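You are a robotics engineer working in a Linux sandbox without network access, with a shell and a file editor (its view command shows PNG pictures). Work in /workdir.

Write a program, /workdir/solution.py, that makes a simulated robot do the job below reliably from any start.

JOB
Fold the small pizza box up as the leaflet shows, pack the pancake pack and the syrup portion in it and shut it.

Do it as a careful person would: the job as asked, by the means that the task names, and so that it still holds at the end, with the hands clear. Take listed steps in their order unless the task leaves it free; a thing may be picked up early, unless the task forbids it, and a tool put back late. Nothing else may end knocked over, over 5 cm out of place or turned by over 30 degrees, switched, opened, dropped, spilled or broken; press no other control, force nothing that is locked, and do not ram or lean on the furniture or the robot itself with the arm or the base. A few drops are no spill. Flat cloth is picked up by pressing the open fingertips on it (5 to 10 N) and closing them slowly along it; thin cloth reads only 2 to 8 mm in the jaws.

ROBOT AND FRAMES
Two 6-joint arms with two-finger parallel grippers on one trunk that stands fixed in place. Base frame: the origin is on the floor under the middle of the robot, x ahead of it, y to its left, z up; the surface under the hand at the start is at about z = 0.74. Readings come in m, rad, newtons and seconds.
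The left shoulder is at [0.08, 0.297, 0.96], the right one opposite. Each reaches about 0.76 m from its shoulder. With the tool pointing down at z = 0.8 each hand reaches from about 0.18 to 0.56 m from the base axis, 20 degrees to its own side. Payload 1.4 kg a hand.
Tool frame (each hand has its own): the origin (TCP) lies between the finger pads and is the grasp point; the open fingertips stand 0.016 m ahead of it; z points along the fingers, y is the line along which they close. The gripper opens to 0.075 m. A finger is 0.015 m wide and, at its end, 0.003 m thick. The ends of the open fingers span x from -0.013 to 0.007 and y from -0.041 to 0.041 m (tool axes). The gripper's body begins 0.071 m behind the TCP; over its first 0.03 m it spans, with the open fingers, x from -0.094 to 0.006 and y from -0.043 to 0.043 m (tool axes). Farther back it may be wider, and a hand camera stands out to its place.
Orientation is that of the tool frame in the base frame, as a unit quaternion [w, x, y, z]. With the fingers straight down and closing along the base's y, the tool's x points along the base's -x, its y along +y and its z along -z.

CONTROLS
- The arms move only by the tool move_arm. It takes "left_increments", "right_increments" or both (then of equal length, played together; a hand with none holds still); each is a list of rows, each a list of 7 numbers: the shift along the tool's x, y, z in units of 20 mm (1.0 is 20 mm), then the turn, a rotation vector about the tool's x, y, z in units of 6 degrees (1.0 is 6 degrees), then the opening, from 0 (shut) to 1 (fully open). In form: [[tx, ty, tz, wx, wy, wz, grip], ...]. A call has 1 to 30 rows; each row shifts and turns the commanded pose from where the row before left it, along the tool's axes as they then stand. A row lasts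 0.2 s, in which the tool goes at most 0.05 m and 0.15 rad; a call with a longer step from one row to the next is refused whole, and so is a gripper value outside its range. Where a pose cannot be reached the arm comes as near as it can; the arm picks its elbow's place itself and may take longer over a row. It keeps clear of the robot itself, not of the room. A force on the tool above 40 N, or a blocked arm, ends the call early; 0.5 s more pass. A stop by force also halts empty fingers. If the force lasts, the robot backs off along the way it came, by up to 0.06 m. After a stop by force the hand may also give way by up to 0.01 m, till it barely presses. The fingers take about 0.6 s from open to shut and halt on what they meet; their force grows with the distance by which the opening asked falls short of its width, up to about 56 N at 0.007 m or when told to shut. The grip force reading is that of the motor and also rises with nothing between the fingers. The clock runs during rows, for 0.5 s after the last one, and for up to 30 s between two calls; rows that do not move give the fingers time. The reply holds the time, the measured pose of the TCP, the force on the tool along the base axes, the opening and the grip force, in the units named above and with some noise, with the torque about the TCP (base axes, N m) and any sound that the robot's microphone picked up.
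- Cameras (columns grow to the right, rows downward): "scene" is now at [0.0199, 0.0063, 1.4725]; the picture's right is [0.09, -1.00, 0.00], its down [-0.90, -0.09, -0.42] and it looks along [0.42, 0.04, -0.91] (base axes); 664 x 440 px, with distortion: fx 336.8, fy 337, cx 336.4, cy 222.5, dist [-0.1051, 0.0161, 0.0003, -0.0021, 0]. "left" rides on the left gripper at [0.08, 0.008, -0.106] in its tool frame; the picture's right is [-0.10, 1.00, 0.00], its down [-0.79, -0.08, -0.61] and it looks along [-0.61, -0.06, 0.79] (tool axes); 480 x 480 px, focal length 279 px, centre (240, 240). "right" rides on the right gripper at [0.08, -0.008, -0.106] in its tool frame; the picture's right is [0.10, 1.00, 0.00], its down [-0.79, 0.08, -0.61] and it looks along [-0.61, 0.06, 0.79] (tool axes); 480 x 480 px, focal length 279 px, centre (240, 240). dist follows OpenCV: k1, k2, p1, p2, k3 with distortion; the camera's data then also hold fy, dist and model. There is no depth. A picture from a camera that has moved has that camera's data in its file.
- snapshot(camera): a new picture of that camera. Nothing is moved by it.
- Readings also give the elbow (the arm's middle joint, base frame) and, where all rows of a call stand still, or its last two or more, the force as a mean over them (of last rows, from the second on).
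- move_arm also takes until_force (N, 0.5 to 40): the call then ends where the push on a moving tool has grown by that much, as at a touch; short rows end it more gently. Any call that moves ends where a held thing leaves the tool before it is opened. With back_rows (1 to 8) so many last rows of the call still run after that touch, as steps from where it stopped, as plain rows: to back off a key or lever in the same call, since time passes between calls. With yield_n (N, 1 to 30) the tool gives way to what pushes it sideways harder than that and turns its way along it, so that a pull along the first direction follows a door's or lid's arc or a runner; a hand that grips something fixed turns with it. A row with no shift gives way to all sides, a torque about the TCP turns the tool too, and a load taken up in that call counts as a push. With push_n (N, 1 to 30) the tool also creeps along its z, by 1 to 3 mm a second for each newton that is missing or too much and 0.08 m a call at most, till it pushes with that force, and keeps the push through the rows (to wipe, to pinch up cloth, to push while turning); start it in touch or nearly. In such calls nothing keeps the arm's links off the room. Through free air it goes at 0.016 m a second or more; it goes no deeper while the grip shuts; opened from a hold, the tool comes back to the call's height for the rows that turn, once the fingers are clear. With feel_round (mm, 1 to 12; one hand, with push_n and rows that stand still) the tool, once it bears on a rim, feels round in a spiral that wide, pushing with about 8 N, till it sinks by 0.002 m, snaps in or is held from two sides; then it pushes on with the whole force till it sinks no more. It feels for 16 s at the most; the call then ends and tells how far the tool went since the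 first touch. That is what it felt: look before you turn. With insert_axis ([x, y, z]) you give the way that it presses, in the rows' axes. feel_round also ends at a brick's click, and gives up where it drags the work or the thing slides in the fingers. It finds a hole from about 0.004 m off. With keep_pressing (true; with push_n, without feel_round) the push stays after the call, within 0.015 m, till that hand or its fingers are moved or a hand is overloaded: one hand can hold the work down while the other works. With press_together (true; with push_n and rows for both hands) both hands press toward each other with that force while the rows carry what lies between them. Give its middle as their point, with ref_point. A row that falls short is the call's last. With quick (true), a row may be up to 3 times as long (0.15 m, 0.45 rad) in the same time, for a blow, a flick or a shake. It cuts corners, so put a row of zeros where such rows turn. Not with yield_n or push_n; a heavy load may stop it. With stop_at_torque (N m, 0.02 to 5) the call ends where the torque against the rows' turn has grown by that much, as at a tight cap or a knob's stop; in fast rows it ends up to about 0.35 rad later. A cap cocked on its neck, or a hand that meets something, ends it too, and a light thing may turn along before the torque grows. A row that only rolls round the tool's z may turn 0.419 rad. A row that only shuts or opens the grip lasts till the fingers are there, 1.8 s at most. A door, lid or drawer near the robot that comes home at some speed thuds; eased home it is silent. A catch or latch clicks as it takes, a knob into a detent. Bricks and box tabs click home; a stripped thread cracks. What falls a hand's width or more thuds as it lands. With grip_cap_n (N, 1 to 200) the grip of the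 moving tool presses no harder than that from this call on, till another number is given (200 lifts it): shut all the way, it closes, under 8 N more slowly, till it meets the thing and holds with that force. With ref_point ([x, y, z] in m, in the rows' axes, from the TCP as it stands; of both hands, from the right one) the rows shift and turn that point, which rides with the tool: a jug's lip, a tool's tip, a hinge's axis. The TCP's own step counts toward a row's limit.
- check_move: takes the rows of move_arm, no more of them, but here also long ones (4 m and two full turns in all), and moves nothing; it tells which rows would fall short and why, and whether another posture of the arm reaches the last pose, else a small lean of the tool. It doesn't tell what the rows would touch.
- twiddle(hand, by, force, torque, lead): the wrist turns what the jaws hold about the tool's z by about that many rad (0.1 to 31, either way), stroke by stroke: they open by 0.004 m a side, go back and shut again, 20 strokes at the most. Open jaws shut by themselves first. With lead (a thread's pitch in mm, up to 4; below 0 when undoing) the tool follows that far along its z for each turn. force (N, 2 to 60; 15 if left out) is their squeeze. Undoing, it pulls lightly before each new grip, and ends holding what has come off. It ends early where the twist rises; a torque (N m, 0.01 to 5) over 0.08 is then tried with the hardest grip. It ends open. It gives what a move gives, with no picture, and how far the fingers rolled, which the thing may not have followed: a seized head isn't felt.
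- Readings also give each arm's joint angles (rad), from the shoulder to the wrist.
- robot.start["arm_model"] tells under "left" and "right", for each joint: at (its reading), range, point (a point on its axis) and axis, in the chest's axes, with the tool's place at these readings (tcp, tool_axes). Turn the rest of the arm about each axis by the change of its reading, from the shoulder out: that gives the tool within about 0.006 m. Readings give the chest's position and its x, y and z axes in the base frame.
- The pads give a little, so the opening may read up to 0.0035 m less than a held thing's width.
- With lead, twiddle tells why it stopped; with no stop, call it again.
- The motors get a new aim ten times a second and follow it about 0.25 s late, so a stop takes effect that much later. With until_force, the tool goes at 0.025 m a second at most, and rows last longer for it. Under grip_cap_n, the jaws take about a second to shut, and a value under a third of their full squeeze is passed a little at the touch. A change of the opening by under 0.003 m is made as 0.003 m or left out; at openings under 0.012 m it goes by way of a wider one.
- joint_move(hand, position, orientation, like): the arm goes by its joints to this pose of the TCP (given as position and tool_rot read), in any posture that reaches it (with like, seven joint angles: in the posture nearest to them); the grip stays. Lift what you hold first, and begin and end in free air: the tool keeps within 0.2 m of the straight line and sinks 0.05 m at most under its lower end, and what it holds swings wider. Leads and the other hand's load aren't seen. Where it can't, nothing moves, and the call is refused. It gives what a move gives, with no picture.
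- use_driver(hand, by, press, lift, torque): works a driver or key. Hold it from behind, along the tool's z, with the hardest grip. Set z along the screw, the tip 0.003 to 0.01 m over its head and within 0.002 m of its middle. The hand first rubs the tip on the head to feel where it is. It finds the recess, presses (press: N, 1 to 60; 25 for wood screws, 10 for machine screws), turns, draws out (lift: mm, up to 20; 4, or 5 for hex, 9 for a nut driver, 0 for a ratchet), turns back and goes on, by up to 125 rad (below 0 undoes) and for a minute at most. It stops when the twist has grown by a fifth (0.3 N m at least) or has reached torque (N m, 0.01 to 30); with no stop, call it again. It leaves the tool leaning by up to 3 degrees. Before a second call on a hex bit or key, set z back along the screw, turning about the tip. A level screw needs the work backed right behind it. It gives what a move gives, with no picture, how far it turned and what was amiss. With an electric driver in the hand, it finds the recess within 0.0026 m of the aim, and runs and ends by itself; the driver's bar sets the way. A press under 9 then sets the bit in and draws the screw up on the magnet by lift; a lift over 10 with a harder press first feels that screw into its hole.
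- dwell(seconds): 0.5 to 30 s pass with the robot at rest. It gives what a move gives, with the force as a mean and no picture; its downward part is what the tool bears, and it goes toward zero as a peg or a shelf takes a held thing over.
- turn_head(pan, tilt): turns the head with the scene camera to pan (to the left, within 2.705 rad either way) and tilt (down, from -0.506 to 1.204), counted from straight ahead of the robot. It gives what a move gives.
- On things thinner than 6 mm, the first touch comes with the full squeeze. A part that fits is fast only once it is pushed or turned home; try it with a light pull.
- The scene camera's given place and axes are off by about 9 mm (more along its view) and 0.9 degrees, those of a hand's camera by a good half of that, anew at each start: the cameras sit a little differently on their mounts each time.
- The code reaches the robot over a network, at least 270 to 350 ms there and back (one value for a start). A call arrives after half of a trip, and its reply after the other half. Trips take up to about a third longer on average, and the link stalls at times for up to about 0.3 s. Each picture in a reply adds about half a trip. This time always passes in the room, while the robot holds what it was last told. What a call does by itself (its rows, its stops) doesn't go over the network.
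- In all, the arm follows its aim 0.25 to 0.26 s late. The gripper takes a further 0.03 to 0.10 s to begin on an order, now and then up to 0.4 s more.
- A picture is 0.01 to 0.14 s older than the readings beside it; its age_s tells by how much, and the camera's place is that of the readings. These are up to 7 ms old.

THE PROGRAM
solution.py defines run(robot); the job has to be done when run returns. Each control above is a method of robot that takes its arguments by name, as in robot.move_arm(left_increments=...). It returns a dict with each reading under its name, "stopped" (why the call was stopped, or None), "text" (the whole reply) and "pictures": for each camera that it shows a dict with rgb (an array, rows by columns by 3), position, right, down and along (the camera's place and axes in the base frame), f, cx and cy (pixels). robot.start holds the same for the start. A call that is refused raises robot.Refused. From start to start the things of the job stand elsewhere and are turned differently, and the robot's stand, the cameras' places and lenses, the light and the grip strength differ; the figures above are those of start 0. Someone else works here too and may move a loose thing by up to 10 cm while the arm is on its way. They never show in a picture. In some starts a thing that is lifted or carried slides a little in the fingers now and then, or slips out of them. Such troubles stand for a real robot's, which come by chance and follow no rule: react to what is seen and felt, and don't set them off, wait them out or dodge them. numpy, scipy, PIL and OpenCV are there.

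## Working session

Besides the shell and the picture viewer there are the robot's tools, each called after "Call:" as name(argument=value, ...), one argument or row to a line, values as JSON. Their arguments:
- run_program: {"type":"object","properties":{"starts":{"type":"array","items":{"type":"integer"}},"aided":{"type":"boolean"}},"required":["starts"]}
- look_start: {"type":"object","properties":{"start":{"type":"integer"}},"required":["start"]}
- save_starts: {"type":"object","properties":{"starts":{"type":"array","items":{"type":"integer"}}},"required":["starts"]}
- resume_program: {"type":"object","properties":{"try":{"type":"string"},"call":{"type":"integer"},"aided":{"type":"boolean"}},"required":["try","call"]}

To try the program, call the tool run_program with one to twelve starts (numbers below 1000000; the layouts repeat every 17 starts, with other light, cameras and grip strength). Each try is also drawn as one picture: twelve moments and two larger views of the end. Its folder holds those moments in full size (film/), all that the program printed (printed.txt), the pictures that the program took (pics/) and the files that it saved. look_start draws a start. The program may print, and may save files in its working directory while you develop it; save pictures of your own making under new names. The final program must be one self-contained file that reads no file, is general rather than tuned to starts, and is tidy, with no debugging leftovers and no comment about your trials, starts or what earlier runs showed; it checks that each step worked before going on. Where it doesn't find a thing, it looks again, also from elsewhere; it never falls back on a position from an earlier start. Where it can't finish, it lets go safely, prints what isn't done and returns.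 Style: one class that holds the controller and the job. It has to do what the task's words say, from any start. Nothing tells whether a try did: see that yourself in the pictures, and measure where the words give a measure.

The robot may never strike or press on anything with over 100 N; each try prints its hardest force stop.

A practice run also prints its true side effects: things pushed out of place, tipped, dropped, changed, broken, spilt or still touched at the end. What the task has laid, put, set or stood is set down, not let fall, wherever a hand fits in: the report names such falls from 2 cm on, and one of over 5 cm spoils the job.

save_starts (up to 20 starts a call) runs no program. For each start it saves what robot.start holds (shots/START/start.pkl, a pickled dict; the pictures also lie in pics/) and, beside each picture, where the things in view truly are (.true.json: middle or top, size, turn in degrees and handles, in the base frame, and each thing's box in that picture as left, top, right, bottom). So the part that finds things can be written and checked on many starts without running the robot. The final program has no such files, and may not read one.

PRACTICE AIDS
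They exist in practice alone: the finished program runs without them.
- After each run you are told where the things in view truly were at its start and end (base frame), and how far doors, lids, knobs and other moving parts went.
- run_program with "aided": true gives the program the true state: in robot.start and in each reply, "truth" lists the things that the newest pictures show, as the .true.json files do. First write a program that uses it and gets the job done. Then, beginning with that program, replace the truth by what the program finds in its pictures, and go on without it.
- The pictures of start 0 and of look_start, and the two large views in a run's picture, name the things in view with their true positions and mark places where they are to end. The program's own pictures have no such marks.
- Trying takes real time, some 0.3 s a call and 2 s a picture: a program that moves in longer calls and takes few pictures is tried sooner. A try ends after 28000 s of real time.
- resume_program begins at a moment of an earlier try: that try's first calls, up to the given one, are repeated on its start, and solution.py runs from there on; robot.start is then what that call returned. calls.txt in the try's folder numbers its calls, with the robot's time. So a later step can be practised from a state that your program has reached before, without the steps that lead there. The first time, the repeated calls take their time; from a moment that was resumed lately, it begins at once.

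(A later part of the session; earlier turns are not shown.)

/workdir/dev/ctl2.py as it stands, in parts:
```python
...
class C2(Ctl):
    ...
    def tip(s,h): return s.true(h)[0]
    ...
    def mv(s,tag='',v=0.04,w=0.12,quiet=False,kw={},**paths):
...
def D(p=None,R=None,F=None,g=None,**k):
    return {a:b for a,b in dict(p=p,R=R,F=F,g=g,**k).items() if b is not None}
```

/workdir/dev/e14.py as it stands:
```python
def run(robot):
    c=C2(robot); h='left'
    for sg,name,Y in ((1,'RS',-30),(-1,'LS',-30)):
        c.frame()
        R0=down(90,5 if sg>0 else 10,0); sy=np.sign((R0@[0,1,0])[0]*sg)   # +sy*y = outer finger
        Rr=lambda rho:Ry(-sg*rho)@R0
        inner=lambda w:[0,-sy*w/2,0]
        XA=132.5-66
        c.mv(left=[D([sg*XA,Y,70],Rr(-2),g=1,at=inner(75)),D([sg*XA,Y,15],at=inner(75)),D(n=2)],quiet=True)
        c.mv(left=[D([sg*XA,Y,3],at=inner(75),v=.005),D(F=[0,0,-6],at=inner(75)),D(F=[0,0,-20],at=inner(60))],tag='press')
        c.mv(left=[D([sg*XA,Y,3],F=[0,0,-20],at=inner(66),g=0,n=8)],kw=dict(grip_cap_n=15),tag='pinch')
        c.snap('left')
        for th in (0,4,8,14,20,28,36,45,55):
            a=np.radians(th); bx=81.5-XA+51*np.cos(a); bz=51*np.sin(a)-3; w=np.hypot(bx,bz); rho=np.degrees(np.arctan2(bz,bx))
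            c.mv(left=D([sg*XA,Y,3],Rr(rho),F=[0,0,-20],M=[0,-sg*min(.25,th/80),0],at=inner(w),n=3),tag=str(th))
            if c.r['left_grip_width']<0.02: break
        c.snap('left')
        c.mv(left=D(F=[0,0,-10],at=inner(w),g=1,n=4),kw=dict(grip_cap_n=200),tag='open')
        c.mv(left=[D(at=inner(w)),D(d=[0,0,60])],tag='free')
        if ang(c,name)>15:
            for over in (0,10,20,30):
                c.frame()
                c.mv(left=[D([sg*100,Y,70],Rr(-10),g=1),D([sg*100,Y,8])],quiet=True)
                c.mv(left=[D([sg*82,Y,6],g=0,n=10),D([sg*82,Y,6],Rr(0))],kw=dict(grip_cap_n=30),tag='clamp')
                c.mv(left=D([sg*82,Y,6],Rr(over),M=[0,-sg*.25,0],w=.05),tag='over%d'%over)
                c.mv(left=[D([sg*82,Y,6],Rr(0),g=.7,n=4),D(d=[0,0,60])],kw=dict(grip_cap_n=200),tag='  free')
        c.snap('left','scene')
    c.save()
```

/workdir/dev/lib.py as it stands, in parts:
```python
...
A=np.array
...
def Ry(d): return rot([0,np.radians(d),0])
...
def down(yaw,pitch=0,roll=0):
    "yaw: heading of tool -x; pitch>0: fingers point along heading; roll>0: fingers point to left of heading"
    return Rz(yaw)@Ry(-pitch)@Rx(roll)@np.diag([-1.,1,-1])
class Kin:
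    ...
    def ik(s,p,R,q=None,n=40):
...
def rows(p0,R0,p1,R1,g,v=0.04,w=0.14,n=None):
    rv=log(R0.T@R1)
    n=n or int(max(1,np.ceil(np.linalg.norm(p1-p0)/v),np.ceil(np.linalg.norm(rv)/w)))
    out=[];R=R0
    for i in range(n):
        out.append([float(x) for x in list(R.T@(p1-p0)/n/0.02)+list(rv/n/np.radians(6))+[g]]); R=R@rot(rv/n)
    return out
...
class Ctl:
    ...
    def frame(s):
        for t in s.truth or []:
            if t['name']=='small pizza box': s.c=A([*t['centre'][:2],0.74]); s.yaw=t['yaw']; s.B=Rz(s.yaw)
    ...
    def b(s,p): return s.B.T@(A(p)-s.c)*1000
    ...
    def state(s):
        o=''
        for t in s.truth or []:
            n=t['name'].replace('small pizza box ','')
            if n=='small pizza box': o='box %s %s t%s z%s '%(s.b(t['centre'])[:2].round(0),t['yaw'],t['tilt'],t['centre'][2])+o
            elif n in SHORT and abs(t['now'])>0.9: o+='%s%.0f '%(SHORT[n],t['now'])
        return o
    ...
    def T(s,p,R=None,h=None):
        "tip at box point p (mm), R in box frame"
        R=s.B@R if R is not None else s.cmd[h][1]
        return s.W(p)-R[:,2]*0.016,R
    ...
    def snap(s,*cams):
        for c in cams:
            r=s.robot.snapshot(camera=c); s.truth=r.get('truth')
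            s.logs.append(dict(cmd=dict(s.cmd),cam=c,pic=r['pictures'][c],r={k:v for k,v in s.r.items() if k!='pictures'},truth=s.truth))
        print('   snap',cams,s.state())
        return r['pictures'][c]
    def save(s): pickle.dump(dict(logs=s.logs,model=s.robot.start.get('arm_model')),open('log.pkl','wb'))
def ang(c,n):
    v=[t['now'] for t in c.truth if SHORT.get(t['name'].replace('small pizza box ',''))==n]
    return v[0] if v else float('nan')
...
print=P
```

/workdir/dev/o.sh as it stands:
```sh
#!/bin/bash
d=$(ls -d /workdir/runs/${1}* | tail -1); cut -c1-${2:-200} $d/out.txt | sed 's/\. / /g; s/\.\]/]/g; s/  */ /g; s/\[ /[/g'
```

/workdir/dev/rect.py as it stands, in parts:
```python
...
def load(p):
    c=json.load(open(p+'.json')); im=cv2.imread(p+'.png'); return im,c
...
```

```bash
cd /workdir; dev/o.sh 015 200
```

```text
press[7] l tip[109 -31 -1] e[5 -1 -2] F[-1 0 -17] w75/0N r[-0 -1 -0] | box [0 0] -177.0 t0 z0.741 
pinch[9] l tip[105 -31 -1] e[6 -1 -3] F[-1 -3 -18] w64/13N r[-0 -1 -0] | box [2 -0] -177.0 t0 z0.741 
 snap ('left',) box [2 -0] -177.0 t0 z0.741 
0[11] l tip[105 -31 -1] e[6 -1 -2] F[-1 -1 -18] w64/13N r[-0 -1 -0] | box [2 -0] -177.0 t0 z0.741 
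4[13] l tip[105 -31 1] e[6 -1 -2] F[-1 1 -16] w64/13N r[-0 -1 -0] | box [2 -0] -177.0 t0 z0.741 RS4 
8[14] l tip[104 -31 2] e[5 -1 -3] F[-1 -1 -17] w64/11N r[-0 -1 -0] | box [2 -0] -177.0 t0 z0.741 RS8 
14[16] l tip[104 -31 5] e[5 -1 -3] F[-0 -1 -16] w64/9N r[-1 -0 -0] | box [2 -0] -177.0 t0 z0.741 RS13 
20[17] l tip[105 -32 7] e[7 -2 -3] F[-2 1 -19] w58/9N r[-0 -1 -0] | box [2 -0] -177.0 t0 z0.741 RS19 
28[19] l tip[108 -32 8] e[11 -2 -5] F[-1 0 -13] w43/0N r[-0 -2 0] | box [2 -0] -177.0 t0 z0.742 RS2 
36[20] l tip[99 -32 4] e[5 -2 -12] F[-0 1 -13] w16/0N r[0 -1 -0] | box [6 1] -176.0 t0 z0.742 RS3 
 snap ('left',) box [8 1] -176.0 t0 z0.742 RS3 
open[23] l tip[120 -36 20] e[25 -6 3] F[-6 0 -4] w74/0N r[-2 -6 1] | box [4 -0] -175.0 t0 z0.741 RS3 
free[24] l tip[97 -29 73] e[3 1 -3] F[-0 -1 1] w75/0N r[-0 -0 0] | box [-8 0] -177.0 t0 z0.741 RS3 
 snap ('left', 'scene') box [-8 0] -177.0 t0 z0.741 RS3 
press[31] l tip[-104 -31 -4] e[0 -1 -5] F[0 -1 -17] w75/0N r[-1 0 -0] | box [0 0] -177.0 t0 z0.741 RS3 
pinch[34] l tip[-102 -30 -3] e[-2 -0 -5] F[1 -1 -17] w64/10N r[-0 0 -0] | box [-2 0] -177.0 t0 z0.741 RS4 
 snap ('left',) box [-2 0] -177.0 t0 z0.741 RS4 
0[36] l tip[-102 -30 -4] e[-2 -0 -5] F[-1 -0 -17] w64/10N r[-1 1 -0] | box [-2 0] -177.0 t0 z0.741 RS4 
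4[37] l tip[-101 -29 -2] e[-2 1 -5] F[2 -1 -18] w64/9N r[0 0 -0] | box [-2 0] -177.0 t0 z0.741 LS4 RS4 
8[39] l tip[-101 -29 0] e[-2 1 -5] F[2 -0 -18] w63/10N r[0 -0 -0] | box [-2 0] -177.0 t0 z0.741 LS8 RS4 
14[41] l tip[-101 -29 3] e[-3 1 -5] F[2 -1 -17] w60/10N r[0 0 -0] | box [-2 0] -177.0 t0 z0.741 LS13 RS4 
20[43] l tip[-104 -29 5] e[-6 1 -5] F[1 -1 -16] w50/8N r[-0 1 0] | box [-2 0] -177.0 t0 z0.741 LS18 RS4 
28[45] l tip[-97 -31 3] e[-1 -1 -10] F[1 -2 -12] w22/0N r[0 0 -0] | box [-5 -1] -177.0 t0 z0.742 LS2 RS4 
36[46] l tip[-86 -31 -1] e[8 -1 -18] F[1 0 -10] r[-0 -2 -1] | box [-8 -3] -177.0 t0 z0.742 LS2 RS4 
 snap ('left',) box [-8 -3] -177.0 t0 z0.742 LS2 RS4 
open[49] l tip[-107 -31 18] e[-12 -1 1] F[2 -1 -7] w74/0N r[-0 2 0] | box [5 -0] -176.0 t0 z0.741 LS2 RS4 
free[51] l tip[-96 -33 74] e[-1 -3 -2] F[-1 0 1] w75/0N r[-1 -0 -0] | box [11 0] -175.0 t0 z0.741 LS3 RS4 
 snap ('left', 'scene') box [11 0] -175.0 t0 z0.741 LS3 RS4 
```

```bash
cd /workdir; python3 - <<'E'
s=open('dev/e14.py').read()
s=s.replace("D(F=[0,0,-20],at=inner(60))","D(F=[0,0,-29],at=inner(60))").replace("F=[0,0,-20],at=inner(66),g=0,n=8)],kw=dict(grip_cap_n=15)","F=[-sg*10,0,-29],at=inner(66),g=0,n=6)],kw=dict(grip_cap_n=23)")
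s=s.replace("(0,4,8,14,20,28,36,45,55)","(6,14,22,30,40,50,60)").replace("F=[0,0,-20],M=[0,-sg*min(.25,th/80),0]","F=[-sg*10,0,-29],M=[0,-sg*min(.25,th/80),0]").replace("XA=132.5-66","XA=132.5-72")
s=s.replace("c.mv(left=D(F=[0,0,-10],at=inner(w),g=1,n=4)","c.mv(left=D(F=[0,0,-20],at=inner(w),g=1,n=4)")
open('dev/e14.py','w').write(s)
E
cat dev/lib.py dev/ctl2.py dev/e14.py > solution.py
```

```text
(no output)
```

Call:
run_program(
  starts=[15],
  aided=true,
)

```text
start 15: the program ran to its end; ended at 83 s after 42 calls; force stops 3, the hardest at 42 N; side effects: none; picture: runs/016_start15/film.png
truly, at the start (base frame, m): small pizza box middle [0.366, 0.077, 0.741], turned -177.0 degrees; pancake pack middle [0.451, 0.386, 0.751], turned 76.0 degrees; small pizza box inside top [0.366, 0.075, 0.743], turned -177.0 degrees; syrup portion middle [0.339, -0.407, 0.749], turned 131.0 degrees; small pizza box lid flap middle [0.384, -0.244, 0.741], turned to 0.0 degrees (shut 90.0, open 0.0); small pizza box right lid wing middle [0.282, -0.151, 0.741], turned to 0.0 degrees (shut 90.0, open 0.0); small pizza box inner wall middle [0.356, 0.246, 0.741], turned to -0.0 degrees (shut 90.0, open 0.0); small pizza box wall top middle [0.358, 0.218, 0.741], turned to -0.0 degrees (shut 90.0, open 0.0); small pizza box lid middle [0.378, -0.142, 0.741], turned to 0.0 degrees (shut 90.0, open 0.0); small pizza box right front ear middle [0.252, 0.183, 0.741], turned to -0.0 degrees (shut 90.0, open 0.0); small pizza box front wall middle [0.359, 0.189, 0.741], turned to -0.0 degrees (shut 90.0, open 0.0); small pizza box left lid wing middle [0.475, -0.14, 0.741], turned to 0.0 degrees (shut 90.0, open 0.0)
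truly, at the end (base frame, m): small pizza box middle [0.485, 0.095, 0.742], turned -169.0 degrees; pancake pack middle [0.451, 0.386, 0.751], turned 76.0 degrees; small pizza box inside top [0.485, 0.093, 0.743], turned -169.0 degrees; syrup portion middle [0.339, -0.407, 0.749], turned 131.0 degrees; small pizza box left side middle [0.59, 0.115, 0.742], turned to 0.2 degrees (shut 90.0, open 0.0); small pizza box left front ear middle [0.569, 0.225, 0.742], turned to 0.5 degrees (shut 90.0, open 0.0); small pizza box front wall middle [0.464, 0.205, 0.742], turned to 0.3 degrees (shut 90.0, open 0.0); small pizza box wall top middle [0.459, 0.234, 0.742], turned to -0.0 degrees (shut 90.0, open 0.0); small pizza box inner wall middle [0.454, 0.262, 0.742], turned to -0.0 degrees (shut 90.0, open 0.0); small pizza box left back ear middle [0.611, 0.005, 0.742], turned to 0.3 degrees (shut 90.0, open 0.0); small pizza box back wall middle [0.505, -0.015, 0.742], turned to -0.0 degrees (shut 90.0, open 0.0); small pizza box right side middle [0.382, 0.076, 0.753], turned to 26.5 degrees (shut 90.0, open 0.0); small pizza box right front ear middle [0.362, 0.187, 0.753], turned to 0.9 degrees (shut 90.0, open 0.0); leaflet middle [0.764, 0.061, 0.873], turned -78.0 degrees; small pizza box right back ear middle [0.403, -0.034, 0.753], turned to 0.2 degrees (shut 90.0, open 0.0); small pizza box left lid wing middle [0.621, -0.106, 0.742], turned to 0.1 degrees (shut 90.0, open 0.0)
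truly, parts that move: small pizza box lid flap turns from 90 (shut) to 0 (open) degrees: 0 at the start, 0 to 0 on the way, 0 at the end; small pizza box right lid wing turns from 90 (shut) to 0 (open) degrees: 0 at the start, 0 to 1.5 on the way, 1.4 at the end; small pizza box inner wall turns from 90 (shut) to 0 (open) degrees: -0 at the start, -0 to -0 on the way, -0 at the end; small pizza box wall top turns from 90 (shut) to 0 (open) degrees: -0 at the start, -0 to -0 on the way, -0 at the end; small pizza box lid turns from 90 (shut) to 0 (open) degrees: 0 at the start, -0.1 to 0.1 on the way, -0 at the end; small pizza box right front ear turns from 90 (shut) to 0 (open) degrees: -0 at the start, -0 to 1.1 on the way, 0.9 at the end; small pizza box front wall turns from 90 (shut) to 0 (open) degrees: -0 at the start, -0 to 0.9 on the way, 0.3 at the end; small pizza box left lid wing turns from 90 (shut) to 0 (open) degrees: 0 at the start, 0 to 0.1 on the way, 0.1 at the end
```

```bash
cd /workdir; dev/o.sh 016 200
```

```text
press[7] l tip[104 -32 -2] e[6 -2 -3] F[-0 -0 -23] w75/0N r[-0 -1 -0] | box [0 0] -177.0 t0 z0.741 [('left hand ou', "row 11 (row 11: the arm would meet the robot's body; short b")]
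pinch[9] l tip[100 -37 0] e[6 -7 -2] F[-0 -1 -2] w71/0N r[-2 1 0] | box [0 0] -177.0 t0 z0.742 RS1 [('stopped in r', 'the force on the tool passed its limit at 42 N (the readings')
 snap ('left',) box [0 0] -177.0 t0 z0.741 RS1 
6[11] l tip[98 -38 1] e[2 -8 -4] F[-9 1 -30] w64/23N r[-1 -0 -0] | box [-1 0] -177.0 t0 z0.741 RS6 
14[13] l tip[97 -38 4] e[1 -8 -4] F[-9 1 -29] w64/20N r[-2 -1 -0] | box [-1 0] -177.0 t0 z0.741 RS14 
22[15] l tip[95 -39 6] e[0 -9 -5] F[-8 -0 -29] w63/19N r[-2 -0 -0] | box [-1 0] -177.0 t0 z0.741 RS21 
30[16] l tip[97 -39 8] e[4 -9 -6] F[-9 2 -28] w54/13N r[-2 -2 -0] | box [-2 0] -177.0 t0 z0.741 RS27 
40[18] l tip[98 -39 10] e[7 -9 -8] F[-11 1 -29] w47/19N r[-2 -2 0] | box [-4 -1] -176.0 t0 z0.741 RS32 
50[19] l tip[86 -38 10] e[-1 -8 -11] F[-9 3 -28] w47/19N r[-2 0 0] | box [-14 -0] -175.0 t0 z0.741 RS37 
60[21] l tip[102 -45 32] e[18 -15 8] F[1 -1 1] w40/0N r[-5 -6 1] | box [-16 -1] -175.0 t0 z0.741 RS17 [('stopped in r', 'the arm was blocked (hand on something outside); the com
 snap ('left',) box [-16 -1] -175.0 t0 z0.741 RS17 
open[24] l tip[93 -37 23] e[-9 8 -9] F[-5 3 -21] w73/0N r[2 2 -1] | box [-16 -1] -175.0 t0 z0.742 RS17 
 IK fail left 0.003 [0.59 0.87 1.41 1.52 1.13 -1.04]
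free[26] l tip[90 -40 70] e[-12 5 -22] F[2 -2 2] w75/0N r[4 5 -1] | box [-16 -1] -175.0 t0 z0.741 RS17 
!![29] l tip[82 -20 14] e[-18 10 6] F[-0 -1 -2] w75/0N r[3 5 -2] | box [-1 1] -175.0 t6 z0.75 RS6 BW2 [('stopped in r', 'the force on the tool passed its limit at 40 N (the read
clamp[33] l tip[83 -27 7] e[1 3 1] F[-2 1 -1] r[1 0 -0] | box [-16 5] -179.0 t0 z0.741 RS13 
over0[34] l tip[84 -28 7] e[2 2 1] F[0 -0 -0] r[1 -1 0] | box [-15 4] -179.0 t0 z0.741 RS13 
 free[36] l tip[82 -32 63] e[0 -2 -3] F[-1 -1 0] w53/0N r[0 -0 0] | box [6 -4] -175.0 t0 z0.741 RS13 
clamp[41] l tip[76 -26 16] e[-6 4 10] F[-2 0 -7] w18/21N r[0 2 -0] | box [-41 1] -174.0 t0 z0.741 RS31 
over10[43] l tip[73 -27 21] e[-9 3 15] F[-0 1 -10] w18/26N r[0 2 -1] | box [-41 1] -174.0 t0 z0.741 RS41 
 free[45] l tip[82 -33 63] e[0 -3 -3] F[-0 -1 0] w52/0N r[-0 -0 0] | box [-43 1] -174.0 t0 z0.741 RS13 
clamp[50] l tip[77 -26 16] e[-5 4 10] F[-3 2 -7] w17/20N r[0 2 -0] | box [-40 -2] -173.0 t0 z0.741 RS32 
over20[52] l tip[71 -27 26] e[-11 3 20] F[0 0 -11] w16/27N r[1 3 -0] | box [-40 -2] -173.0 t0 z0.741 RS52 
 free[54] l tip[82 -32 62] e[0 -2 -4] F[-1 1 1] w52/0N r[-0 -0 0] | box [-43 -3] -173.0 t0 z0.741 RS17 RW1 
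clamp[59] l tip[74 -26 19] e[-8 4 13] F[-3 -0 -8] w16/27N r[0 3 -0] | box [-38 -1] -171.0 t0 z0.741 RS42 RW1 
over30[62] l tip[62 -26 31] e[-20 4 25] F[0 1 -11] w13/26N r[1 5 -0] | box [-38 -1] -171.0 t0 z0.741 RS73 RW1 
 free[64] l tip[83 -32 62] e[1 -2 -4] F[0 -0 -0] w52/0N r[-0 -0 0] | box [-41 -4] -172.0 t0 z0.741 RS26 RF1 RW2 
 snap ('left', 'scene') box [-41 -4] -172.0 t0 z0.741 RS26 RF1 RW2 
 IK fail left 0.026 [0.32 1.22 0.52 1.28 1.44 -1.13]
 IK fail left 0.028 [0.32 1.27 0.52 1.25 1.44 -1.13]
 IK fail left 0.025 [0.32 1.32 0.52 1.2 1.44 -1.13]
 IK fail left 0.025 [0.32 1.32 0.52 1.2 1.44 -1.13]
 IK fail left 0.025 [0.32 1.32 0.52 1.2 1.44 -1.13]
 IK fail left 0.024 [0.32 1.33 0.52 1.2 1.44 -1.13]
 IK fail left 0.024 [0.32 1.33 0.52 1.19 1.44 -1.13]
 IK fail left 0.024 [0.32 1.34 0.52 1.18 1.44 -1.13]
 IK fail left 0.024 [0.32 1.34 0.52 1.18 1.44 -1.13]
 IK fail left 0.024 [0.32 1.34 0.52 1.18 1.44 -1.13]
 IK fail left 0.024 [0.32 1.34 0.52 1.18 1.44 -1.13]
 IK fail left 0.024 [0.32 1.34 0.52 1.18 1.44 -1.13]
 IK fail left 0.024 [0.32 1.34 0.52 1.18 1.44 -1.13]
 IK fail left 0.024 [0.32 1.34 0.52 1.18 1.44 -1.13]
 IK fail left 0.024 [0.32 1.34 0.52 1.18 1.44 -1.13]
 IK fail left 0.024 [0.32 1.34 0.52 1.18 1.44 -1.13]
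press[72] l tip[-72 -42 -8] e[26 -12 -10] F[-2 -1 -27] w75/0N r[-1 1 -0] | box [1 -0] -172.0 t0 z0.741 RS26 RF1 RW1 
 IK fail left 0.023 [0.32 1.34 0.52 1.18 1.44 -1.13]
 IK fail left 0.023 [0.32 1.34 0.52 1.18 1.44 -1.13]
 IK fail left 0.022 [0.32 1.34 0.52 1.18 1.44 -1.13]
 IK fail left 0.022 [0.32 1.34 0.52 1.18 1.44 -1.13]
 IK fail left 0.021 [0.32 1.34 0.52 1.18 1.44 -1.13]
 IK fail left 0.02 [0.33 1.34 0.52 1.18 1.44 -1.13]
pinch[74] l tip[-75 -41 -0] e[18 -11 -2] F[-3 2 -6] w49/0N r[-1 2 -0] | box [1 -0] -172.0 t0 z0.741 RS26 RF1 RW1 [('stopped in r', 'the arm was blocked (hand on something outside)
 snap ('left',) box [2 -0] -172.0 t0 z0.741 RS26 RF1 
 IK fail left 0.006 [0.33 1.43 0.34 1.23 1.46 -1.12]
6[77] l tip[-79 -35 -2] e[17 -5 -7] F[1 1 -3] r[-2 -2 -1] | box [6 1] -171.0 t0 z0.741 RS26 [('stopped in r', 'the force on the tool passed its limit at 40 N (the readings')]
 snap ('left',) box [6 1] -171.0 t0 z0.742 RS26 
open[80] l tip[-103 -29 2] e[-24 5 5] F[2 -0 -21] w74/0N r[1 6 -1] | box [14 3] -170.0 t0 z0.741 RS26 
 IK fail left 0.006 [0.34 1.32 0.34 1.37 1.48 -1.13]
free[82] l tip[-66 -39 47] e[13 -4 -11] F[2 -0 0] w75/0N r[-0 -1 0] | box [17 4] -169.0 t0 z0.742 RS26 
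 snap ('left', 'scene') box [17 4] -169.0 t0 z0.742 RS26 
```

```bash
cd /workdir; cut -c1-100 runs/016_start15/calls.txt | sed -n 26,36p; cat > dev/b.sh <<'E'
#!/bin/bash
# build solution.py from an experiment, with the arm model of a start embedded
cd /workdir
python3 - "$1" "${2:-15}" <<'P'
import sys,pickle
m=pickle.load(open(f'shots/{sys.argv[2]}/start.pkl','rb'))['arm_model']
open('solution.py','w').write(open('dev/lib.py').read()+open('dev/ctl2.py').read()+f'MODEL={m!r}\n'+open(f'dev/{sys.argv[1]}.py').read())
P
E
chmod +x dev/b.sh; cat > dev/e15.py <<'E'
def run(robot):
    c=C2(robot,MODEL); c.snap('scene'); c.frame()
    RL=down(90+20,10,0)
    c.mv(left=D([150,-50,70],RL,g=0),right=D([0,140,100],down(180+60,25),g=0),quiet=True)
    c.mv(right=[D([0,115,15]),D([0,115,3],v=.005),D(F=[0,0,-6]),D(F=[0,0,-25])],left=D([150,-50,20]))
    c.frame()
    def tipat(th,L,out=0):
        a=np.radians(th); return A([81.5,-50,1.5])+L*A([np.cos(a),0,np.sin(a)])+(out+3)*A([np.sin(a),0,-np.cos(a)])
    def push(th,F,tag,L=42):
        a=np.radians(th); n=A([-np.sin(a),0,np.cos(a)])
        c.mv(left=D(tipat(th,L),F=n*F,v=.006),quiet=True); c.mv(left=D(F=n*F,n=3),quiet=True)
        f=-c.B.T@A(c.r['left_mean force']); t=c.b(c.tip('left'))-[81.5,-50,1.5]
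        print(tag,th,'RS',ang(c,'RS'),'F',f.round(1),'tip',t.round(0),'M %.2f'%((t[0]*f[2]-t[2]*f[0])/1000),c.state())
    c.mv(left=D([140,-50,10],Ry(25)@RL),quiet=True)
    for th in (30,45,60,75,90): push(th,5,'up')
    c.snap('left')
    for th in (75,60,45): push(th,2,'dn')
    c.mv(left=D([150,-50,15]),tag='free')
    for th in (45,60,75,90): push(th,5,'up')
    robot.dwell(seconds=20); push(90,5,'20s')
    c.mv(left=D([150,-50,15],v=.01),tag='free')
    for top in (120,150,172):
        c.mv(left=D([150,-50,20],RL),quiet=True)
        for th in range(60,top+1,30) if top<170 else (60,90,120,150,172): push(th,7,'up',L=40)
        c.snap('left')
        for th in range(top-20,30,-30): c.mv(left=D(tipat(th,40,8),v=.01),quiet=True)
        c.mv(left=D([150,-50,20],v=.01),tag='free')
    robot.dwell(seconds=30); c.snap('left','scene')
    c.save()
E
dev/b.sh e15
```

```text
26 54.2 s move_arm
27 55.9 s move_arm
28 59.3 s move_arm
29 62.5 s move_arm
30 64.5 s move_arm
31 65.1 s snapshot
32 65.6 s snapshot
33 68.8 s move_arm
34 72.1 s move_arm
35 74.2 s move_arm
36 74.6 s snapshot
```

Call:
resume_program(
  try="016_start15",
  call=30,
  aided=true,
)

```text
start 15: the program ran to its end; ended at 237 s after 82 calls; force stops 2, the hardest at 42 N; side effects: pancake box back is still touched; picture: runs/017_start15/film.png
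truly, at the start (base frame, m): small pizza box middle [0.366, 0.077, 0.741], turned -177.0 degrees; pancake pack middle [0.451, 0.386, 0.751], turned 76.0 degrees; small pizza box inside top [0.366, 0.075, 0.743], turned -177.0 degrees; syrup portion middle [0.339, -0.407, 0.749], turned 131.0 degrees; small pizza box lid flap middle [0.384, -0.244, 0.741], turned to 0.0 degrees (shut 90.0, open 0.0); small pizza box right lid wing middle [0.282, -0.151, 0.741], turned to 0.0 degrees (shut 90.0, open 0.0); small pizza box inner wall middle [0.356, 0.246, 0.741], turned to -0.0 degrees (shut 90.0, open 0.0); small pizza box wall top middle [0.358, 0.218, 0.741], turned to -0.0 degrees (shut 90.0, open 0.0); small pizza box lid middle [0.378, -0.142, 0.741], turned to 0.0 degrees (shut 90.0, open 0.0); small pizza box right front ear middle [0.252, 0.183, 0.741], turned to -0.0 degrees (shut 90.0, open 0.0); small pizza box front wall middle [0.359, 0.189, 0.741], turned to -0.0 degrees (shut 90.0, open 0.0); small pizza box left lid wing middle [0.475, -0.14, 0.741], turned to 0.0 degrees (shut 90.0, open 0.0)
truly, at the end (base frame, m): small pizza box middle [0.505, 0.101, 0.741], turned -173.0 degrees; pancake pack middle [0.451, 0.386, 0.751], turned 76.0 degrees; small pizza box inside top [0.505, 0.099, 0.743], turned -173.0 degrees; small pizza box back wall middle [0.518, -0.011, 0.741], turned to -0.1 degrees (shut 90.0, open 0.0); small pizza box right side middle [0.404, 0.089, 0.757], turned to 37.8 degrees (shut 90.0, open 0.0); small pizza box right front ear middle [0.391, 0.201, 0.758], turned to 0.9 degrees (shut 90.0, open 0.0); small pizza box lid middle [0.531, -0.117, 0.742], turned to 0.6 degrees (shut 90.0, open 0.0); small pizza box right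 back ear middle [0.417, -0.022, 0.757], turned to -0.1 degrees (shut 90.0, open 0.0); small pizza box left back ear middle [0.624, 0.003, 0.742], turned to 1.1 degrees (shut 90.0, open 0.0); small pizza box right lid wing middle [0.435, -0.132, 0.743], turned to 1.2 degrees (shut 90.0, open 0.0); small pizza box left lid wing middle [0.627, -0.109, 0.742], turned to 0.1 degrees (shut 90.0, open 0.0); small pizza box front wall middle [0.491, 0.212, 0.742], turned to 0.6 degrees (shut 90.0, open 0.0); small pizza box left side middle [0.611, 0.114, 0.742], turned to 0.1 degrees (shut 90.0, open 0.0); small pizza box wall top middle [0.488, 0.241, 0.742], turned to -0.0 degrees (shut 90.0, open 0.0); small pizza box inner wall middle [0.485, 0.269, 0.742], turned to -0.0 degrees (shut 90.0, open 0.0); small pizza box lid flap middle [0.543, -0.219, 0.743], turned to -0.0 degrees (shut 90.0, open 0.0)
truly, parts that move: small pizza box lid flap turns from 90 (shut) to 0 (open) degrees: 0 at the start, 0 to 0 on the way, -0 at the end; small pizza box right lid wing turns from 90 (shut) to 0 (open) degrees: 0 at the start, 0 to 1.5 on the way, 1.2 at the end; small pizza box inner wall turns from 90 (shut) to 0 (open) degrees: -0 at the start, -0 to -0 on the way, -0 at the end; small pizza box wall top turns from 90 (shut) to 0 (open) degrees: -0 at the start, -0 to -0 on the way, -0 at the end; small pizza box lid turns from 90 (shut) to 0 (open) degrees: 0 at the start, -0.1 to 0.6 on the way, 0.6 at the end; small pizza box right front ear turns from 90 (shut) to 0 (open) degrees: -0 at the start, -0 to 1.1 on the way, 0.9 at the end; small pizza box front wall turns from 90 (shut) to 0 (open) degrees: -0 at the start, -0 to 0.9 on the way, 0.6 at the end; small pizza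 box left lid wing turns from 90 (shut) to 0 (open) degrees: 0 at the start, 0 to 0.1 on the way, 0.1 at the end
```

```bash
cd /workdir; dev/o.sh 017 200
```

```text
 snap ('scene',) box [0 0] -172.0 t0 z0.741 RS26 RF1 RW2 
[72] r tip[7 123 2] e[7 8 -1] F[-2 -1 -26] r[1 -1 -0] l tip[149 -48 24] e[-1 2 4] F[1 0 0] r[0 0 -0] | box [0 0] -172.0 t0 z0.741 RS26 RF1 RW1 
up 30 RS 42.4 F [-4.7 1.5 -1.9] tip [34 2 27] M 0.06 box [-3 0] -173.0 t0 z0.741 RS42 RF1 RW1 
up 45 RS 62.0 F [-2.9 1 0.2] tip [21 2 38] M 0.12 box [-3 0] -173.0 t0 z0.742 RS62 RF1 RW1 
up 60 RS 70.6 F [-3.6 0.4 0.8] tip [14 2 43] M 0.16 box [-3 0] -173.0 t1 z0.743 RS71 RF1 RW1 
up 75 RS 81.6 F [-3.8 0.6 0.5] tip [5 4 48] M 0.19 box [-3 0] -173.0 t2 z0.745 BW2 RS82 RF1 LB2 RW1 
up 90 RS 92.0 F [-3.8 0.4 0.7] tip [-4 4 49] M 0.18 box [-3 0] -173.0 t2 z0.745 BW2 RS92 RF1 LB2 RW1 
 snap ('left',) box [-3 0] -173.0 t2 z0.745 BW2 RS92 RF1 LB2 RW1 
dn 75 RS 77.7 F [-0.8 -0.1 0.2] tip [9 2 42] M 0.03 box [-3 0] -173.0 t0 z0.741 RS78 RF1 LB1 RW1 
dn 60 RS 68.5 F [-0.4 -0.2 0.5] tip [17 3 40] M 0.02 box [-3 0] -173.0 t0 z0.742 RS68 RF1 LB1 RW1 
dn 45 RS 61.3 F [-0.7 0.2 -0.5] tip [22 3 36] M 0.01 box [-4 1] -173.0 t0 z0.741 RS61 RF1 LB1 RW1 
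free[99] l tip[151 -49 15] e[1 1 0] F[-0 1 -1] r[0 -0 -0] | box [-4 1] -173.0 t0 z0.741 RS50 RF1 LB1 RW1 
up 45 RS 73.6 F [-2 0.3 -0.2] tip [11 10 47] M 0.09 box [-4 1] -173.0 t0 z0.741 RS74 RF1 LB1 RW1 
up 60 RS 50.2 F [0.1 0.1 0.1] tip [-6 11 57] M -0.01 box [-4 1] -173.0 t0 z0.741 RS50 RF1 LB1 RW1 
up 75 RS 50.2 F [-0.3 -0.1 -0 ] tip [-19 12 65] M 0.02 box [-4 1] -173.0 t0 z0.741 RS50 RF1 LB1 RW1 
up 90 RS 50.2 F [-0.1 0.4 -0.2] tip [-28 10 64] M 0.01 box [-4 1] -173.0 t0 z0.741 RS50 RF1 LB1 RW1 
20s 90 RS 50.2 F [0 -0 0] tip [-28 10 64] M -0.00 box [-4 1] -173.0 t0 z0.741 RS50 RF1 LB1 RW1 
free[137] l tip[147 -46 18] e[-3 4 3] F[1 0 -1] r[1 0 -0] | box [-4 1] -173.0 t0 z0.741 RS39 RF1 LB1 RW1 
up 60 RS 39.2 F [-0.3 0.2 -0.3] tip [-30 17 58] M 0.03 box [-4 1] -173.0 t0 z0.741 RS39 RF1 LB1 RW1 
up 90 RS 39.2 F [-0.8 0.4 -0.1] tip [-53 14 59] M 0.05 box [-4 1] -173.0 t0 z0.741 RS39 RF1 LB1 RW1 
up 120 RS 39.2 F [-0.6 0.3 -0.2] tip [-61 9 44] M 0.04 box [-4 1] -173.0 t0 z0.741 RS39 RF1 LB1 RW1 
 snap ('left',) box [-4 1] -173.0 t0 z0.741 RS39 RF1 LB1 RW1 
free[156] l tip[148 -52 20] e[-2 -2 -0] F[0 -0 0] r[-0 0 -0] | box [-4 1] -173.0 t0 z0.741 RS39 RF1 LB1 RW1 
up 60 RS 39.0 F [-0.6 0.2 -0.4] tip [-30 17 57] M 0.05 box [-4 1] -173.0 t0 z0.741 RS39 RF1 LB1 RW1 
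up 90 RS 39.0 F [-0.7 0.1 0.1] tip [-53 14 60] M 0.04 box [-4 1] -173.0 t0 z0.741 RS39 RF1 LB1 RW1 
up 120 RS 39.0 F [-0.6 0.7 -0 ] tip [-61 8 44] M 0.03 box [-4 1] -173.0 t0 z0.741 RS39 RF1 LB1 RW1 
up 150 RS 39.0 F [-0.2 -0 -0.1] tip [-52 2 18] M 0.01 box [-4 1] -173.0 t0 z0.741 RS39 RF1 LB1 RW1 
 snap ('left',) box [-4 1] -173.0 t0 z0.741 RS39 RF1 LB1 RW1 
free[178] l tip[149 -51 20] e[-1 -1 0] F[1 -1 0] r[-0 0 -0] | box [-4 1] -173.0 t0 z0.741 RS39 RF1 LB1 RW1 
up 60 RS 38.8 F [-0.7 0.4 -0.1] tip [-30 15 57] M 0.04 box [-4 1] -173.0 t0 z0.741 RS39 RF1 LB1 RW1 
up 90 RS 38.8 F [-0.5 0.4 -0.2] tip [-53 13 60] M 0.04 box [-4 1] -173.0 t0 z0.741 RS39 RF1 LB1 RW1 
up 120 RS 38.8 F [-0.8 0.4 -0.1] tip [-61 7 44] M 0.04 box [-4 1] -173.0 t0 z0.741 RS39 RF1 LB1 RW1 
up 150 RS 38.8 F [-0.6 0.3 -0.2] tip [-52 2 16] M 0.02 box [-4 1] -173.0 t0 z0.741 RS39 RF1 LB1 RW1 
up 172 RS 38.8 F [-1 0.3 -1.2] tip [-39 -2 -1] M 0.05 box [-4 1] -173.0 t0 z0.741 RS39 RF1 LB1 RW1 
 snap ('left',) box [-4 1] -173.0 t0 z0.741 RS39 RF1 LB1 RW1 
free[205] l tip[146 -50 19] e[-4 0 -1] F[1 -1 1] r[-0 0 -0] | box [-4 1] -173.0 t0 z0.741 RS38 RF1 LB1 RW1 
 snap ('left', 'scene') box [-4 1] -173.0 t0 z0.741 RS38 LB1 RW1 
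```

```bash
cd /workdir; cat > dev/e15.py <<'E'
def run(robot):
    c=C2(robot,MODEL); c.snap('scene'); c.frame()
    RL=down(90+20,10,0)
    c.mv(left=D([150,-50,70],RL,g=0),right=D([0,140,100],down(180+60,25),g=0),quiet=True)
    c.mv(right=[D([0,95,15]),D([0,85,3],v=.005),D(F=[0,0,-6]),D(F=[0,0,-20])],left=D([150,-50,20]))
    c.frame()
    def tipat(th,L,out=0):
        a=np.radians(th); return A([81.5,-50,1.5])+L*A([np.cos(a),0,np.sin(a)])+(out+3)*A([np.sin(a),0,-np.cos(a)])
    def nrm(th): a=np.radians(th); return A([-np.sin(a),0,np.cos(a)])
    def rep(tag):
        c.mv(left=D(F=c.B.T@c.tgt['left'][2][:3],n=3),quiet=True)
        f=-c.B.T@A(c.r['left_mean force']); t=c.b(c.tip('left'))-[81.5,-50,1.5]
        print(tag,'RS',ang(c,'RS'),'F',f.round(1),'tip',t.round(0),'M %.2f'%((t[0]*f[2]-t[2]*f[0])/1000),c.state()[:30])
    c.mv(left=D([140,-50,10],RL),quiet=True)
    c.mv(left=D([110,-50,12],F=[-3,0,0],v=.005),quiet=True)
    for top,hold in ((60,0),(90,0),(90,25),(90,0),(120,0),(120,25),(145,0),(172,0),(172,25)):
        c.mv(left=[D(tipat(th,28),F=nrm(th)*4.5,v=.005) for th in np.linspace(55,top,5)],quiet=True); rep('at %d'%top)
        if hold: robot.dwell(seconds=hold); rep(' held')
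        if top==172: c.snap('left')
        c.mv(left=[D(tipat(th,28,o),v=.006) for th,o in zip(np.linspace(top,35,6)[1:],(2,4,6,8,8))],quiet=True); rep('  free')
    robot.dwell(seconds=30); c.snap('left');robot.dwell(seconds=30); c.snap('scene')
    c.save()
E
dev/b.sh e15
```

```text
(no output)
```

Call:
resume_program(
  try="016_start15",
  call=30,
  aided=true,
)

```text
start 15: the program ran to its end; ended at 305 s after 53 calls; force stops 0; side effects: pancake box back is still touched; picture: runs/018_start15/film.png
truly, at the start (base frame, m): small pizza box middle [0.366, 0.077, 0.741], turned -177.0 degrees; pancake pack middle [0.451, 0.386, 0.751], turned 76.0 degrees; small pizza box inside top [0.366, 0.075, 0.743], turned -177.0 degrees; syrup portion middle [0.339, -0.407, 0.749], turned 131.0 degrees; small pizza box lid flap middle [0.384, -0.244, 0.741], turned to 0.0 degrees (shut 90.0, open 0.0); small pizza box right lid wing middle [0.282, -0.151, 0.741], turned to 0.0 degrees (shut 90.0, open 0.0); small pizza box inner wall middle [0.356, 0.246, 0.741], turned to -0.0 degrees (shut 90.0, open 0.0); small pizza box wall top middle [0.358, 0.218, 0.741], turned to -0.0 degrees (shut 90.0, open 0.0); small pizza box lid middle [0.378, -0.142, 0.741], turned to 0.0 degrees (shut 90.0, open 0.0); small pizza box right front ear middle [0.252, 0.183, 0.741], turned to -0.0 degrees (shut 90.0, open 0.0); small pizza box front wall middle [0.359, 0.189, 0.741], turned to -0.0 degrees (shut 90.0, open 0.0); small pizza box left lid wing middle [0.475, -0.14, 0.741], turned to 0.0 degrees (shut 90.0, open 0.0)
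truly, at the end (base frame, m): small pizza box middle [0.511, 0.101, 0.741], turned -175.0 degrees; pancake pack middle [0.451, 0.386, 0.751], turned 76.0 degrees; small pizza box inside top [0.511, 0.099, 0.743], turned -175.0 degrees; syrup portion middle [0.339, -0.407, 0.749], turned 131.0 degrees; small pizza box back wall middle [0.52, -0.011, 0.741], turned to 0.1 degrees (shut 90.0, open 0.0); small pizza box right side middle [0.419, 0.093, 0.765], turned to 67.0 degrees (shut 90.0, open 0.0); small pizza box right front ear middle [0.411, 0.206, 0.765], turned to 0.9 degrees (shut 90.0, open 0.0); small pizza box right back ear middle [0.429, -0.018, 0.765], turned to 0.2 degrees (shut 90.0, open 0.0); small pizza box left back ear middle [0.626, -0.002, 0.742], turned to 0.9 degrees (shut 90.0, open 0.0); small pizza box lid middle [0.528, -0.118, 0.741], turned to -0.0 degrees (shut 90.0, open 0.0); small pizza box front wall middle [0.502, 0.213, 0.742], turned to 0.3 degrees (shut 90.0, open 0.0); small pizza box right lid wing middle [0.432, -0.129, 0.742], turned to 1.1 degrees (shut 90.0, open 0.0); small pizza box left side middle [0.618, 0.109, 0.742], turned to 0.1 degrees (shut 90.0, open 0.0); small pizza box wall top middle [0.499, 0.242, 0.742], turned to -0.0 degrees (shut 90.0, open 0.0); small pizza box left lid wing middle [0.625, -0.113, 0.742], turned to 0.0 degrees (shut 90.0, open 0.0); small pizza box inner wall middle [0.497, 0.27, 0.742], turned to -0.0 degrees (shut 90.0, open 0.0)
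truly, parts that move: small pizza box lid flap turns from 90 (shut) to 0 (open) degrees: 0 at the start, 0 to 0 on the way, -0 at the end; small pizza box right lid wing turns from 90 (shut) to 0 (open) degrees: 0 at the start, 0 to 1.5 on the way, 1.1 at the end; small pizza box inner wall turns from 90 (shut) to 0 (open) degrees: -0 at the start, -0 to -0 on the way, -0 at the end; small pizza box wall top turns from 90 (shut) to 0 (open) degrees: -0 at the start, -0 to -0 on the way, -0 at the end; small pizza box lid turns from 90 (shut) to 0 (open) degrees: 0 at the start, 0 to 0 on the way, -0 at the end; small pizza box right front ear turns from 90 (shut) to 0 (open) degrees: -0 at the start, -0 to 1.1 on the way, 0.9 at the end; small pizza box front wall turns from 90 (shut) to 0 (open) degrees: -0 at the start, -0 to 0.9 on the way, 0.3 at the end; small pizza box left lid wing turns from 90 (shut) to 0 (open) degrees: 0 at the start, 0 to 0 on the way, 0 at the end
```

```bash
cd /workdir; dev/o.sh 018 200
```

```text
 snap ('scene',) box [0 0] -172.0 t0 z0.741 RS26 RF1 RW2 
[72] r tip[5 93 5] e[5 8 2] F[-1 -1 -21] r[2 -1 -0] l tip[149 -47 24] e[-1 3 4] F[1 1 0] r[0 0 -0] | box [0 0] -172.0 t0 z0.741 RS26 RF1 RW1 
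at 60 RS 54.3 F [-5 1.1 -2.6] tip [25 -3 31] M 0.09 box [-6 1] -174.0 t0 z0.741
 free RS 25.1 F [-1.8 0.4 -2.2] tip [43 -2 11] M -0.07 box [-6 1] -174.0 t0 z0.741
at 90 RS 79.6 F [-4.8 1.6 -4.7] tip [2 -3 40] M 0.18 box [-8 2] -175.0 t0 z0.741
 free RS 25.3 F [-1.2 0.4 -2.3] tip [41 -2 11] M -0.08 box [-8 2] -175.0 t0 z0.741
at 90 RS 91.9 F [-3.9 1.7 -2.1] tip [-9 -2 41] M 0.18 box [-8 2] -175.0 t0 z0.741
 held RS 96.7 F [-3.1 1.5 -2 ] tip [-13 -1 40] M 0.15 box [-9 2] -175.0 t0 z0.741
 free RS 34.9 F [-1.1 0.4 -2.5] tip [38 -1 13] M -0.08 box [-9 2] -175.0 t0 z0.741
at 90 RS 98.4 F [-3 1.4 -0.6] tip [-13 1 35] M 0.11 box [-9 2] -175.0 t0 z0.741
 free RS 34.7 F [-1.3 0.3 -2.5] tip [39 -1 12] M -0.08 box [-9 2] -175.0 t0 z0.741
at 120 RS 105.9 F [-3.6 0.4 -1.8] tip [-18 1 30] M 0.14 box [-9 2] -175.0 t0 z0.741
 free RS 41.4 F [-1.2 0.4 -2.7] tip [37 0 13] M -0.08 box [-9 2] -175.0 t0 z0.741
at 120 RS 106.6 F [-3.3 0.6 -2 ] tip [-18 1 29] M 0.13 box [-9 2] -175.0 t0 z0.741
 held RS 106.6 F [-3.1 0.6 -2.2] tip [-19 1 29] M 0.13 box [-9 1] -175.0 t0 z0.741
 free RS 45.3 F [-1.1 0.6 -2.5] tip [35 -0 15] M -0.07 box [-9 1] -175.0 t0 z0.741
at 145 RS 109.7 F [-3 0.4 -2.6] tip [-17 1 19] M 0.10 box [-9 1] -175.0 t0 z0.741
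 free RS 62.1 F [0.1 0.1 -0.4] tip [28 2 12] M -0.01 box [-9 1] -175.0 t0 z0.741
at 172 RS 113.8 F [-2.6 0.3 -3.8] tip [-13 -0 7] M 0.07 box [-9 1] -175.0 t0 z0.741
 snap ('left',) box [-9 1] -175.0 t0 z0.741 RS114 RF1 LB1 RW1 
 free RS 66.1 F [0.2 -0 -0.4] tip [27 2 11] M -0.01 box [-9 1] -175.0 t0 z0.741
at 172 RS 113.6 F [-2.8 0.3 -3.6] tip [-14 1 9] M 0.07 box [-9 1] -175.0 t0 z0.741
 held RS 114.0 F [-2.8 0.2 -4.2] tip [-14 1 8] M 0.08 box [-10 1] -175.0 t0 z0.7
 snap ('left',) box [-10 1] -175.0 t0 z0.741 RS114 LB1 RW1 
 free RS 67.0 F [0.2 -0.2 -0.1] tip [28 2 11] M -0.00 box [-10 1] -175.0 t0 z0.7
 snap ('left',) box [-10 1] -175.0 t0 z0.741 RS67 LB1 RW1 
 snap ('scene',) box [-10 1] -175.0 t0 z0.741 RS67 RW1 
```

```bash
cd /workdir; cat > dev/e16.py <<'E'
def run(robot):
    c=C2(robot); rng=np.random.default_rng(0); res=[]
    c.run({'left':[(A([.36,.25,.85]),down(-60,15),0)],'right':[(A([.36,-.25,.85]),down(60,15),0)]},quiet=True)
    def ok(h,p,R):
        q,e=c.kin[h].ik(p,R,c.q(h)); return e<3e-4
    def sample(h,box):
        sg=1 if h=='left' else -1
        while 1:
            p=A([rng.uniform(*box[0]),sg*rng.uniform(*box[1]),rng.uniform(*box[2])]); R=down(-sg*rng.uniform(-20,130),rng.uniform(-20,45),rng.uniform(-35,35))
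            if ok(h,p,R): return p,R
    for it in range(420):
        mode='arm' if it<300 else 'body'
        h,o=('left','right') if it%2 else ('right','left'); sg=1 if h=='left' else -1
        if mode=='arm':
            po,Ro=sample(o,((.27,.55),(-.05,.15),(.72,.9))); p,R=sample(h,((.27,.55),(.22,.3),(.72,.9))); d=po-p+rng.normal(0,.03,3); d=d/np.linalg.norm(d)*.012
        else:
            po,Ro=c.cmd[o]; p,R=sample(h,((.33,.36),(-.02,.4),(.70,.85))); d=A([-.008,0,0])
        n=0
        while n<26 and ok(h,p+d*(n+1),R): n+=1
        if n<5: continue
        rh=rows(*c.cmd[h],p,R,0,n=2)+rows(p,R,p+d*n,R,0,n=n); ro=rows(*c.cmd[o],po,Ro,0,n=2)+[[0]*7]*n
        try: r=robot.check_move(**{h+'_increments':rh,o+'_increments':ro})
        except robot.Refused as e: print('ref',e); continue
        if it<4: print(r['text'])
        res.append(dict(h=h,o=o,p=p,R=R,d=d,n=n,po=po,Ro=Ro,text=r['text'],mode=mode))
    pickle.dump((res,robot.start['arm_model']),open('chk.pkl','wb'))
E
dev/b.sh e16
```

```text
(no output)
```

Call:
run_program(
  starts=[15],
)

```text
start 15: the program ran to its end; ended at 186 s after 419 calls; force stops 0; side effects: none; picture: runs/019_start15/film.png
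truly, at the start (base frame, m): small pizza box middle [0.366, 0.077, 0.741], turned -177.0 degrees; pancake pack middle [0.451, 0.386, 0.751], turned 76.0 degrees; small pizza box inside top [0.366, 0.075, 0.743], turned -177.0 degrees; syrup portion middle [0.339, -0.407, 0.749], turned 131.0 degrees; small pizza box lid flap middle [0.384, -0.244, 0.741], turned to 0.0 degrees (shut 90.0, open 0.0); small pizza box right lid wing middle [0.282, -0.151, 0.741], turned to 0.0 degrees (shut 90.0, open 0.0); small pizza box inner wall middle [0.356, 0.246, 0.741], turned to -0.0 degrees (shut 90.0, open 0.0); small pizza box wall top middle [0.358, 0.218, 0.741], turned to -0.0 degrees (shut 90.0, open 0.0); small pizza box lid middle [0.378, -0.142, 0.741], turned to 0.0 degrees (shut 90.0, open 0.0); small pizza box right front ear middle [0.252, 0.183, 0.741], turned to -0.0 degrees (shut 90.0, open 0.0); small pizza box front wall middle [0.359, 0.189, 0.741], turned to -0.0 degrees (shut 90.0, open 0.0); small pizza box left lid wing middle [0.475, -0.14, 0.741], turned to 0.0 degrees (shut 90.0, open 0.0)
truly, at the end (base frame, m): small pizza box middle [0.366, 0.077, 0.741], turned -177.0 degrees; pancake pack middle [0.451, 0.386, 0.751], turned 76.0 degrees; small pizza box inside top [0.366, 0.075, 0.743], turned -177.0 degrees; syrup portion middle [0.339, -0.407, 0.749], turned 131.0 degrees; small pizza box inner wall middle [0.356, 0.246, 0.741], turned to -0.0 degrees (shut 90.0, open 0.0); small pizza box wall top middle [0.358, 0.218, 0.741], turned to -0.0 degrees (shut 90.0, open 0.0); small pizza box lid flap middle [0.384, -0.244, 0.741], turned to 0.0 degrees (shut 90.0, open 0.0); small pizza box front wall middle [0.359, 0.189, 0.741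], turned to -0.0 degrees (shut 90.0, open 0.0); small pizza box lid middle [0.378, -0.142, 0.741], turned to 0.0 degrees (shut 90.0, open 0.0); small pizza box left front ear middle [0.466, 0.195, 0.741], turned to -0.0 degrees (shut 90.0, open 0.0); small pizza box right front ear middle [0.252, 0.183, 0.741], turned to -0.0 degrees (shut 90.0, open 0.0); small pizza box right lid wing middle [0.282, -0.151, 0.741], turned to 0.0 degrees (shut 90.0, open 0.0); small pizza box left lid wing middle [0.475, -0.14, 0.741], turned to 0.0 degrees (shut 90.0, open 0.0); small pizza box left side middle [0.473, 0.083, 0.741], turned to -0.0 degrees (shut 90.0, open 0.0); small pizza box right side middle [0.259, 0.071, 0.741], turned to -0.0 degrees (shut 90.0, open 0.0); small pizza box back wall middle [0.372, -0.035, 0.741], turned to -0.0 degrees (shut 90.0, open 0.0)
truly, parts that move: small pizza box lid flap turns from 90 (shut) to 0 (open) degrees: 0 at the start, 0 to 0 on the way, 0 at the end; small pizza box right lid wing turns from 90 (shut) to 0 (open) degrees: 0 at the start, 0 to 0 on the way, 0 at the end; small pizza box inner wall turns from 90 (shut) to 0 (open) degrees: -0 at the start, -0 to -0 on the way, -0 at the end; small pizza box wall top turns from 90 (shut) to 0 (open) degrees: -0 at the start, -0 to -0 on the way, -0 at the end; small pizza box lid turns from 90 (shut) to 0 (open) degrees: 0 at the start, 0 to 0 on the way, 0 at the end; small pizza box right front ear turns from 90 (shut) to 0 (open) degrees: -0 at the start, -0 to -0 on the way, -0 at the end; small pizza box front wall turns from 90 (shut) to 0 (open) degrees: -0 at the start, -0 to -0 on the way, -0 at the end; small pizza box left lid wing turns from 90 (shut) to 0 (open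) degrees: 0 at the start, 0 to 0 on the way, 0 at the end
```

```bash
cd /workdir; dev/o.sh 019 500 | head -20
```

```text
right hand would fall short: row 18, 19, 20, 21, 22, 23, 24, 25, 26, 27, 28 (row 18: the arm would meet the other arm; short by 0.011 m and 0.0 rad; another posture of the arm reaches the last pose)
left hand would fall short: row 20, 21, 22, 23, 24, 25, 26, 27, 28 (row 20: the arm would meet the other arm; short by 0.003 m and 0.0 rad; another posture of the arm reaches the last pose)
right hand would fall short: row 14, 15, 16, 17, 18, 19, 20, 21, 22, 23, 24, 25, 26, 27, 28 (row 14: the arm would meet the other arm; short by 0.013 m and 0.0 rad; another posture of the arm reaches the last pose)
left hand would fall short: row 23, 24, 25, 26, 27, 28 (row 23: the arm would meet the other arm; short by 0.009 m and 0.0 rad; another posture of the arm reaches the last pose)
```

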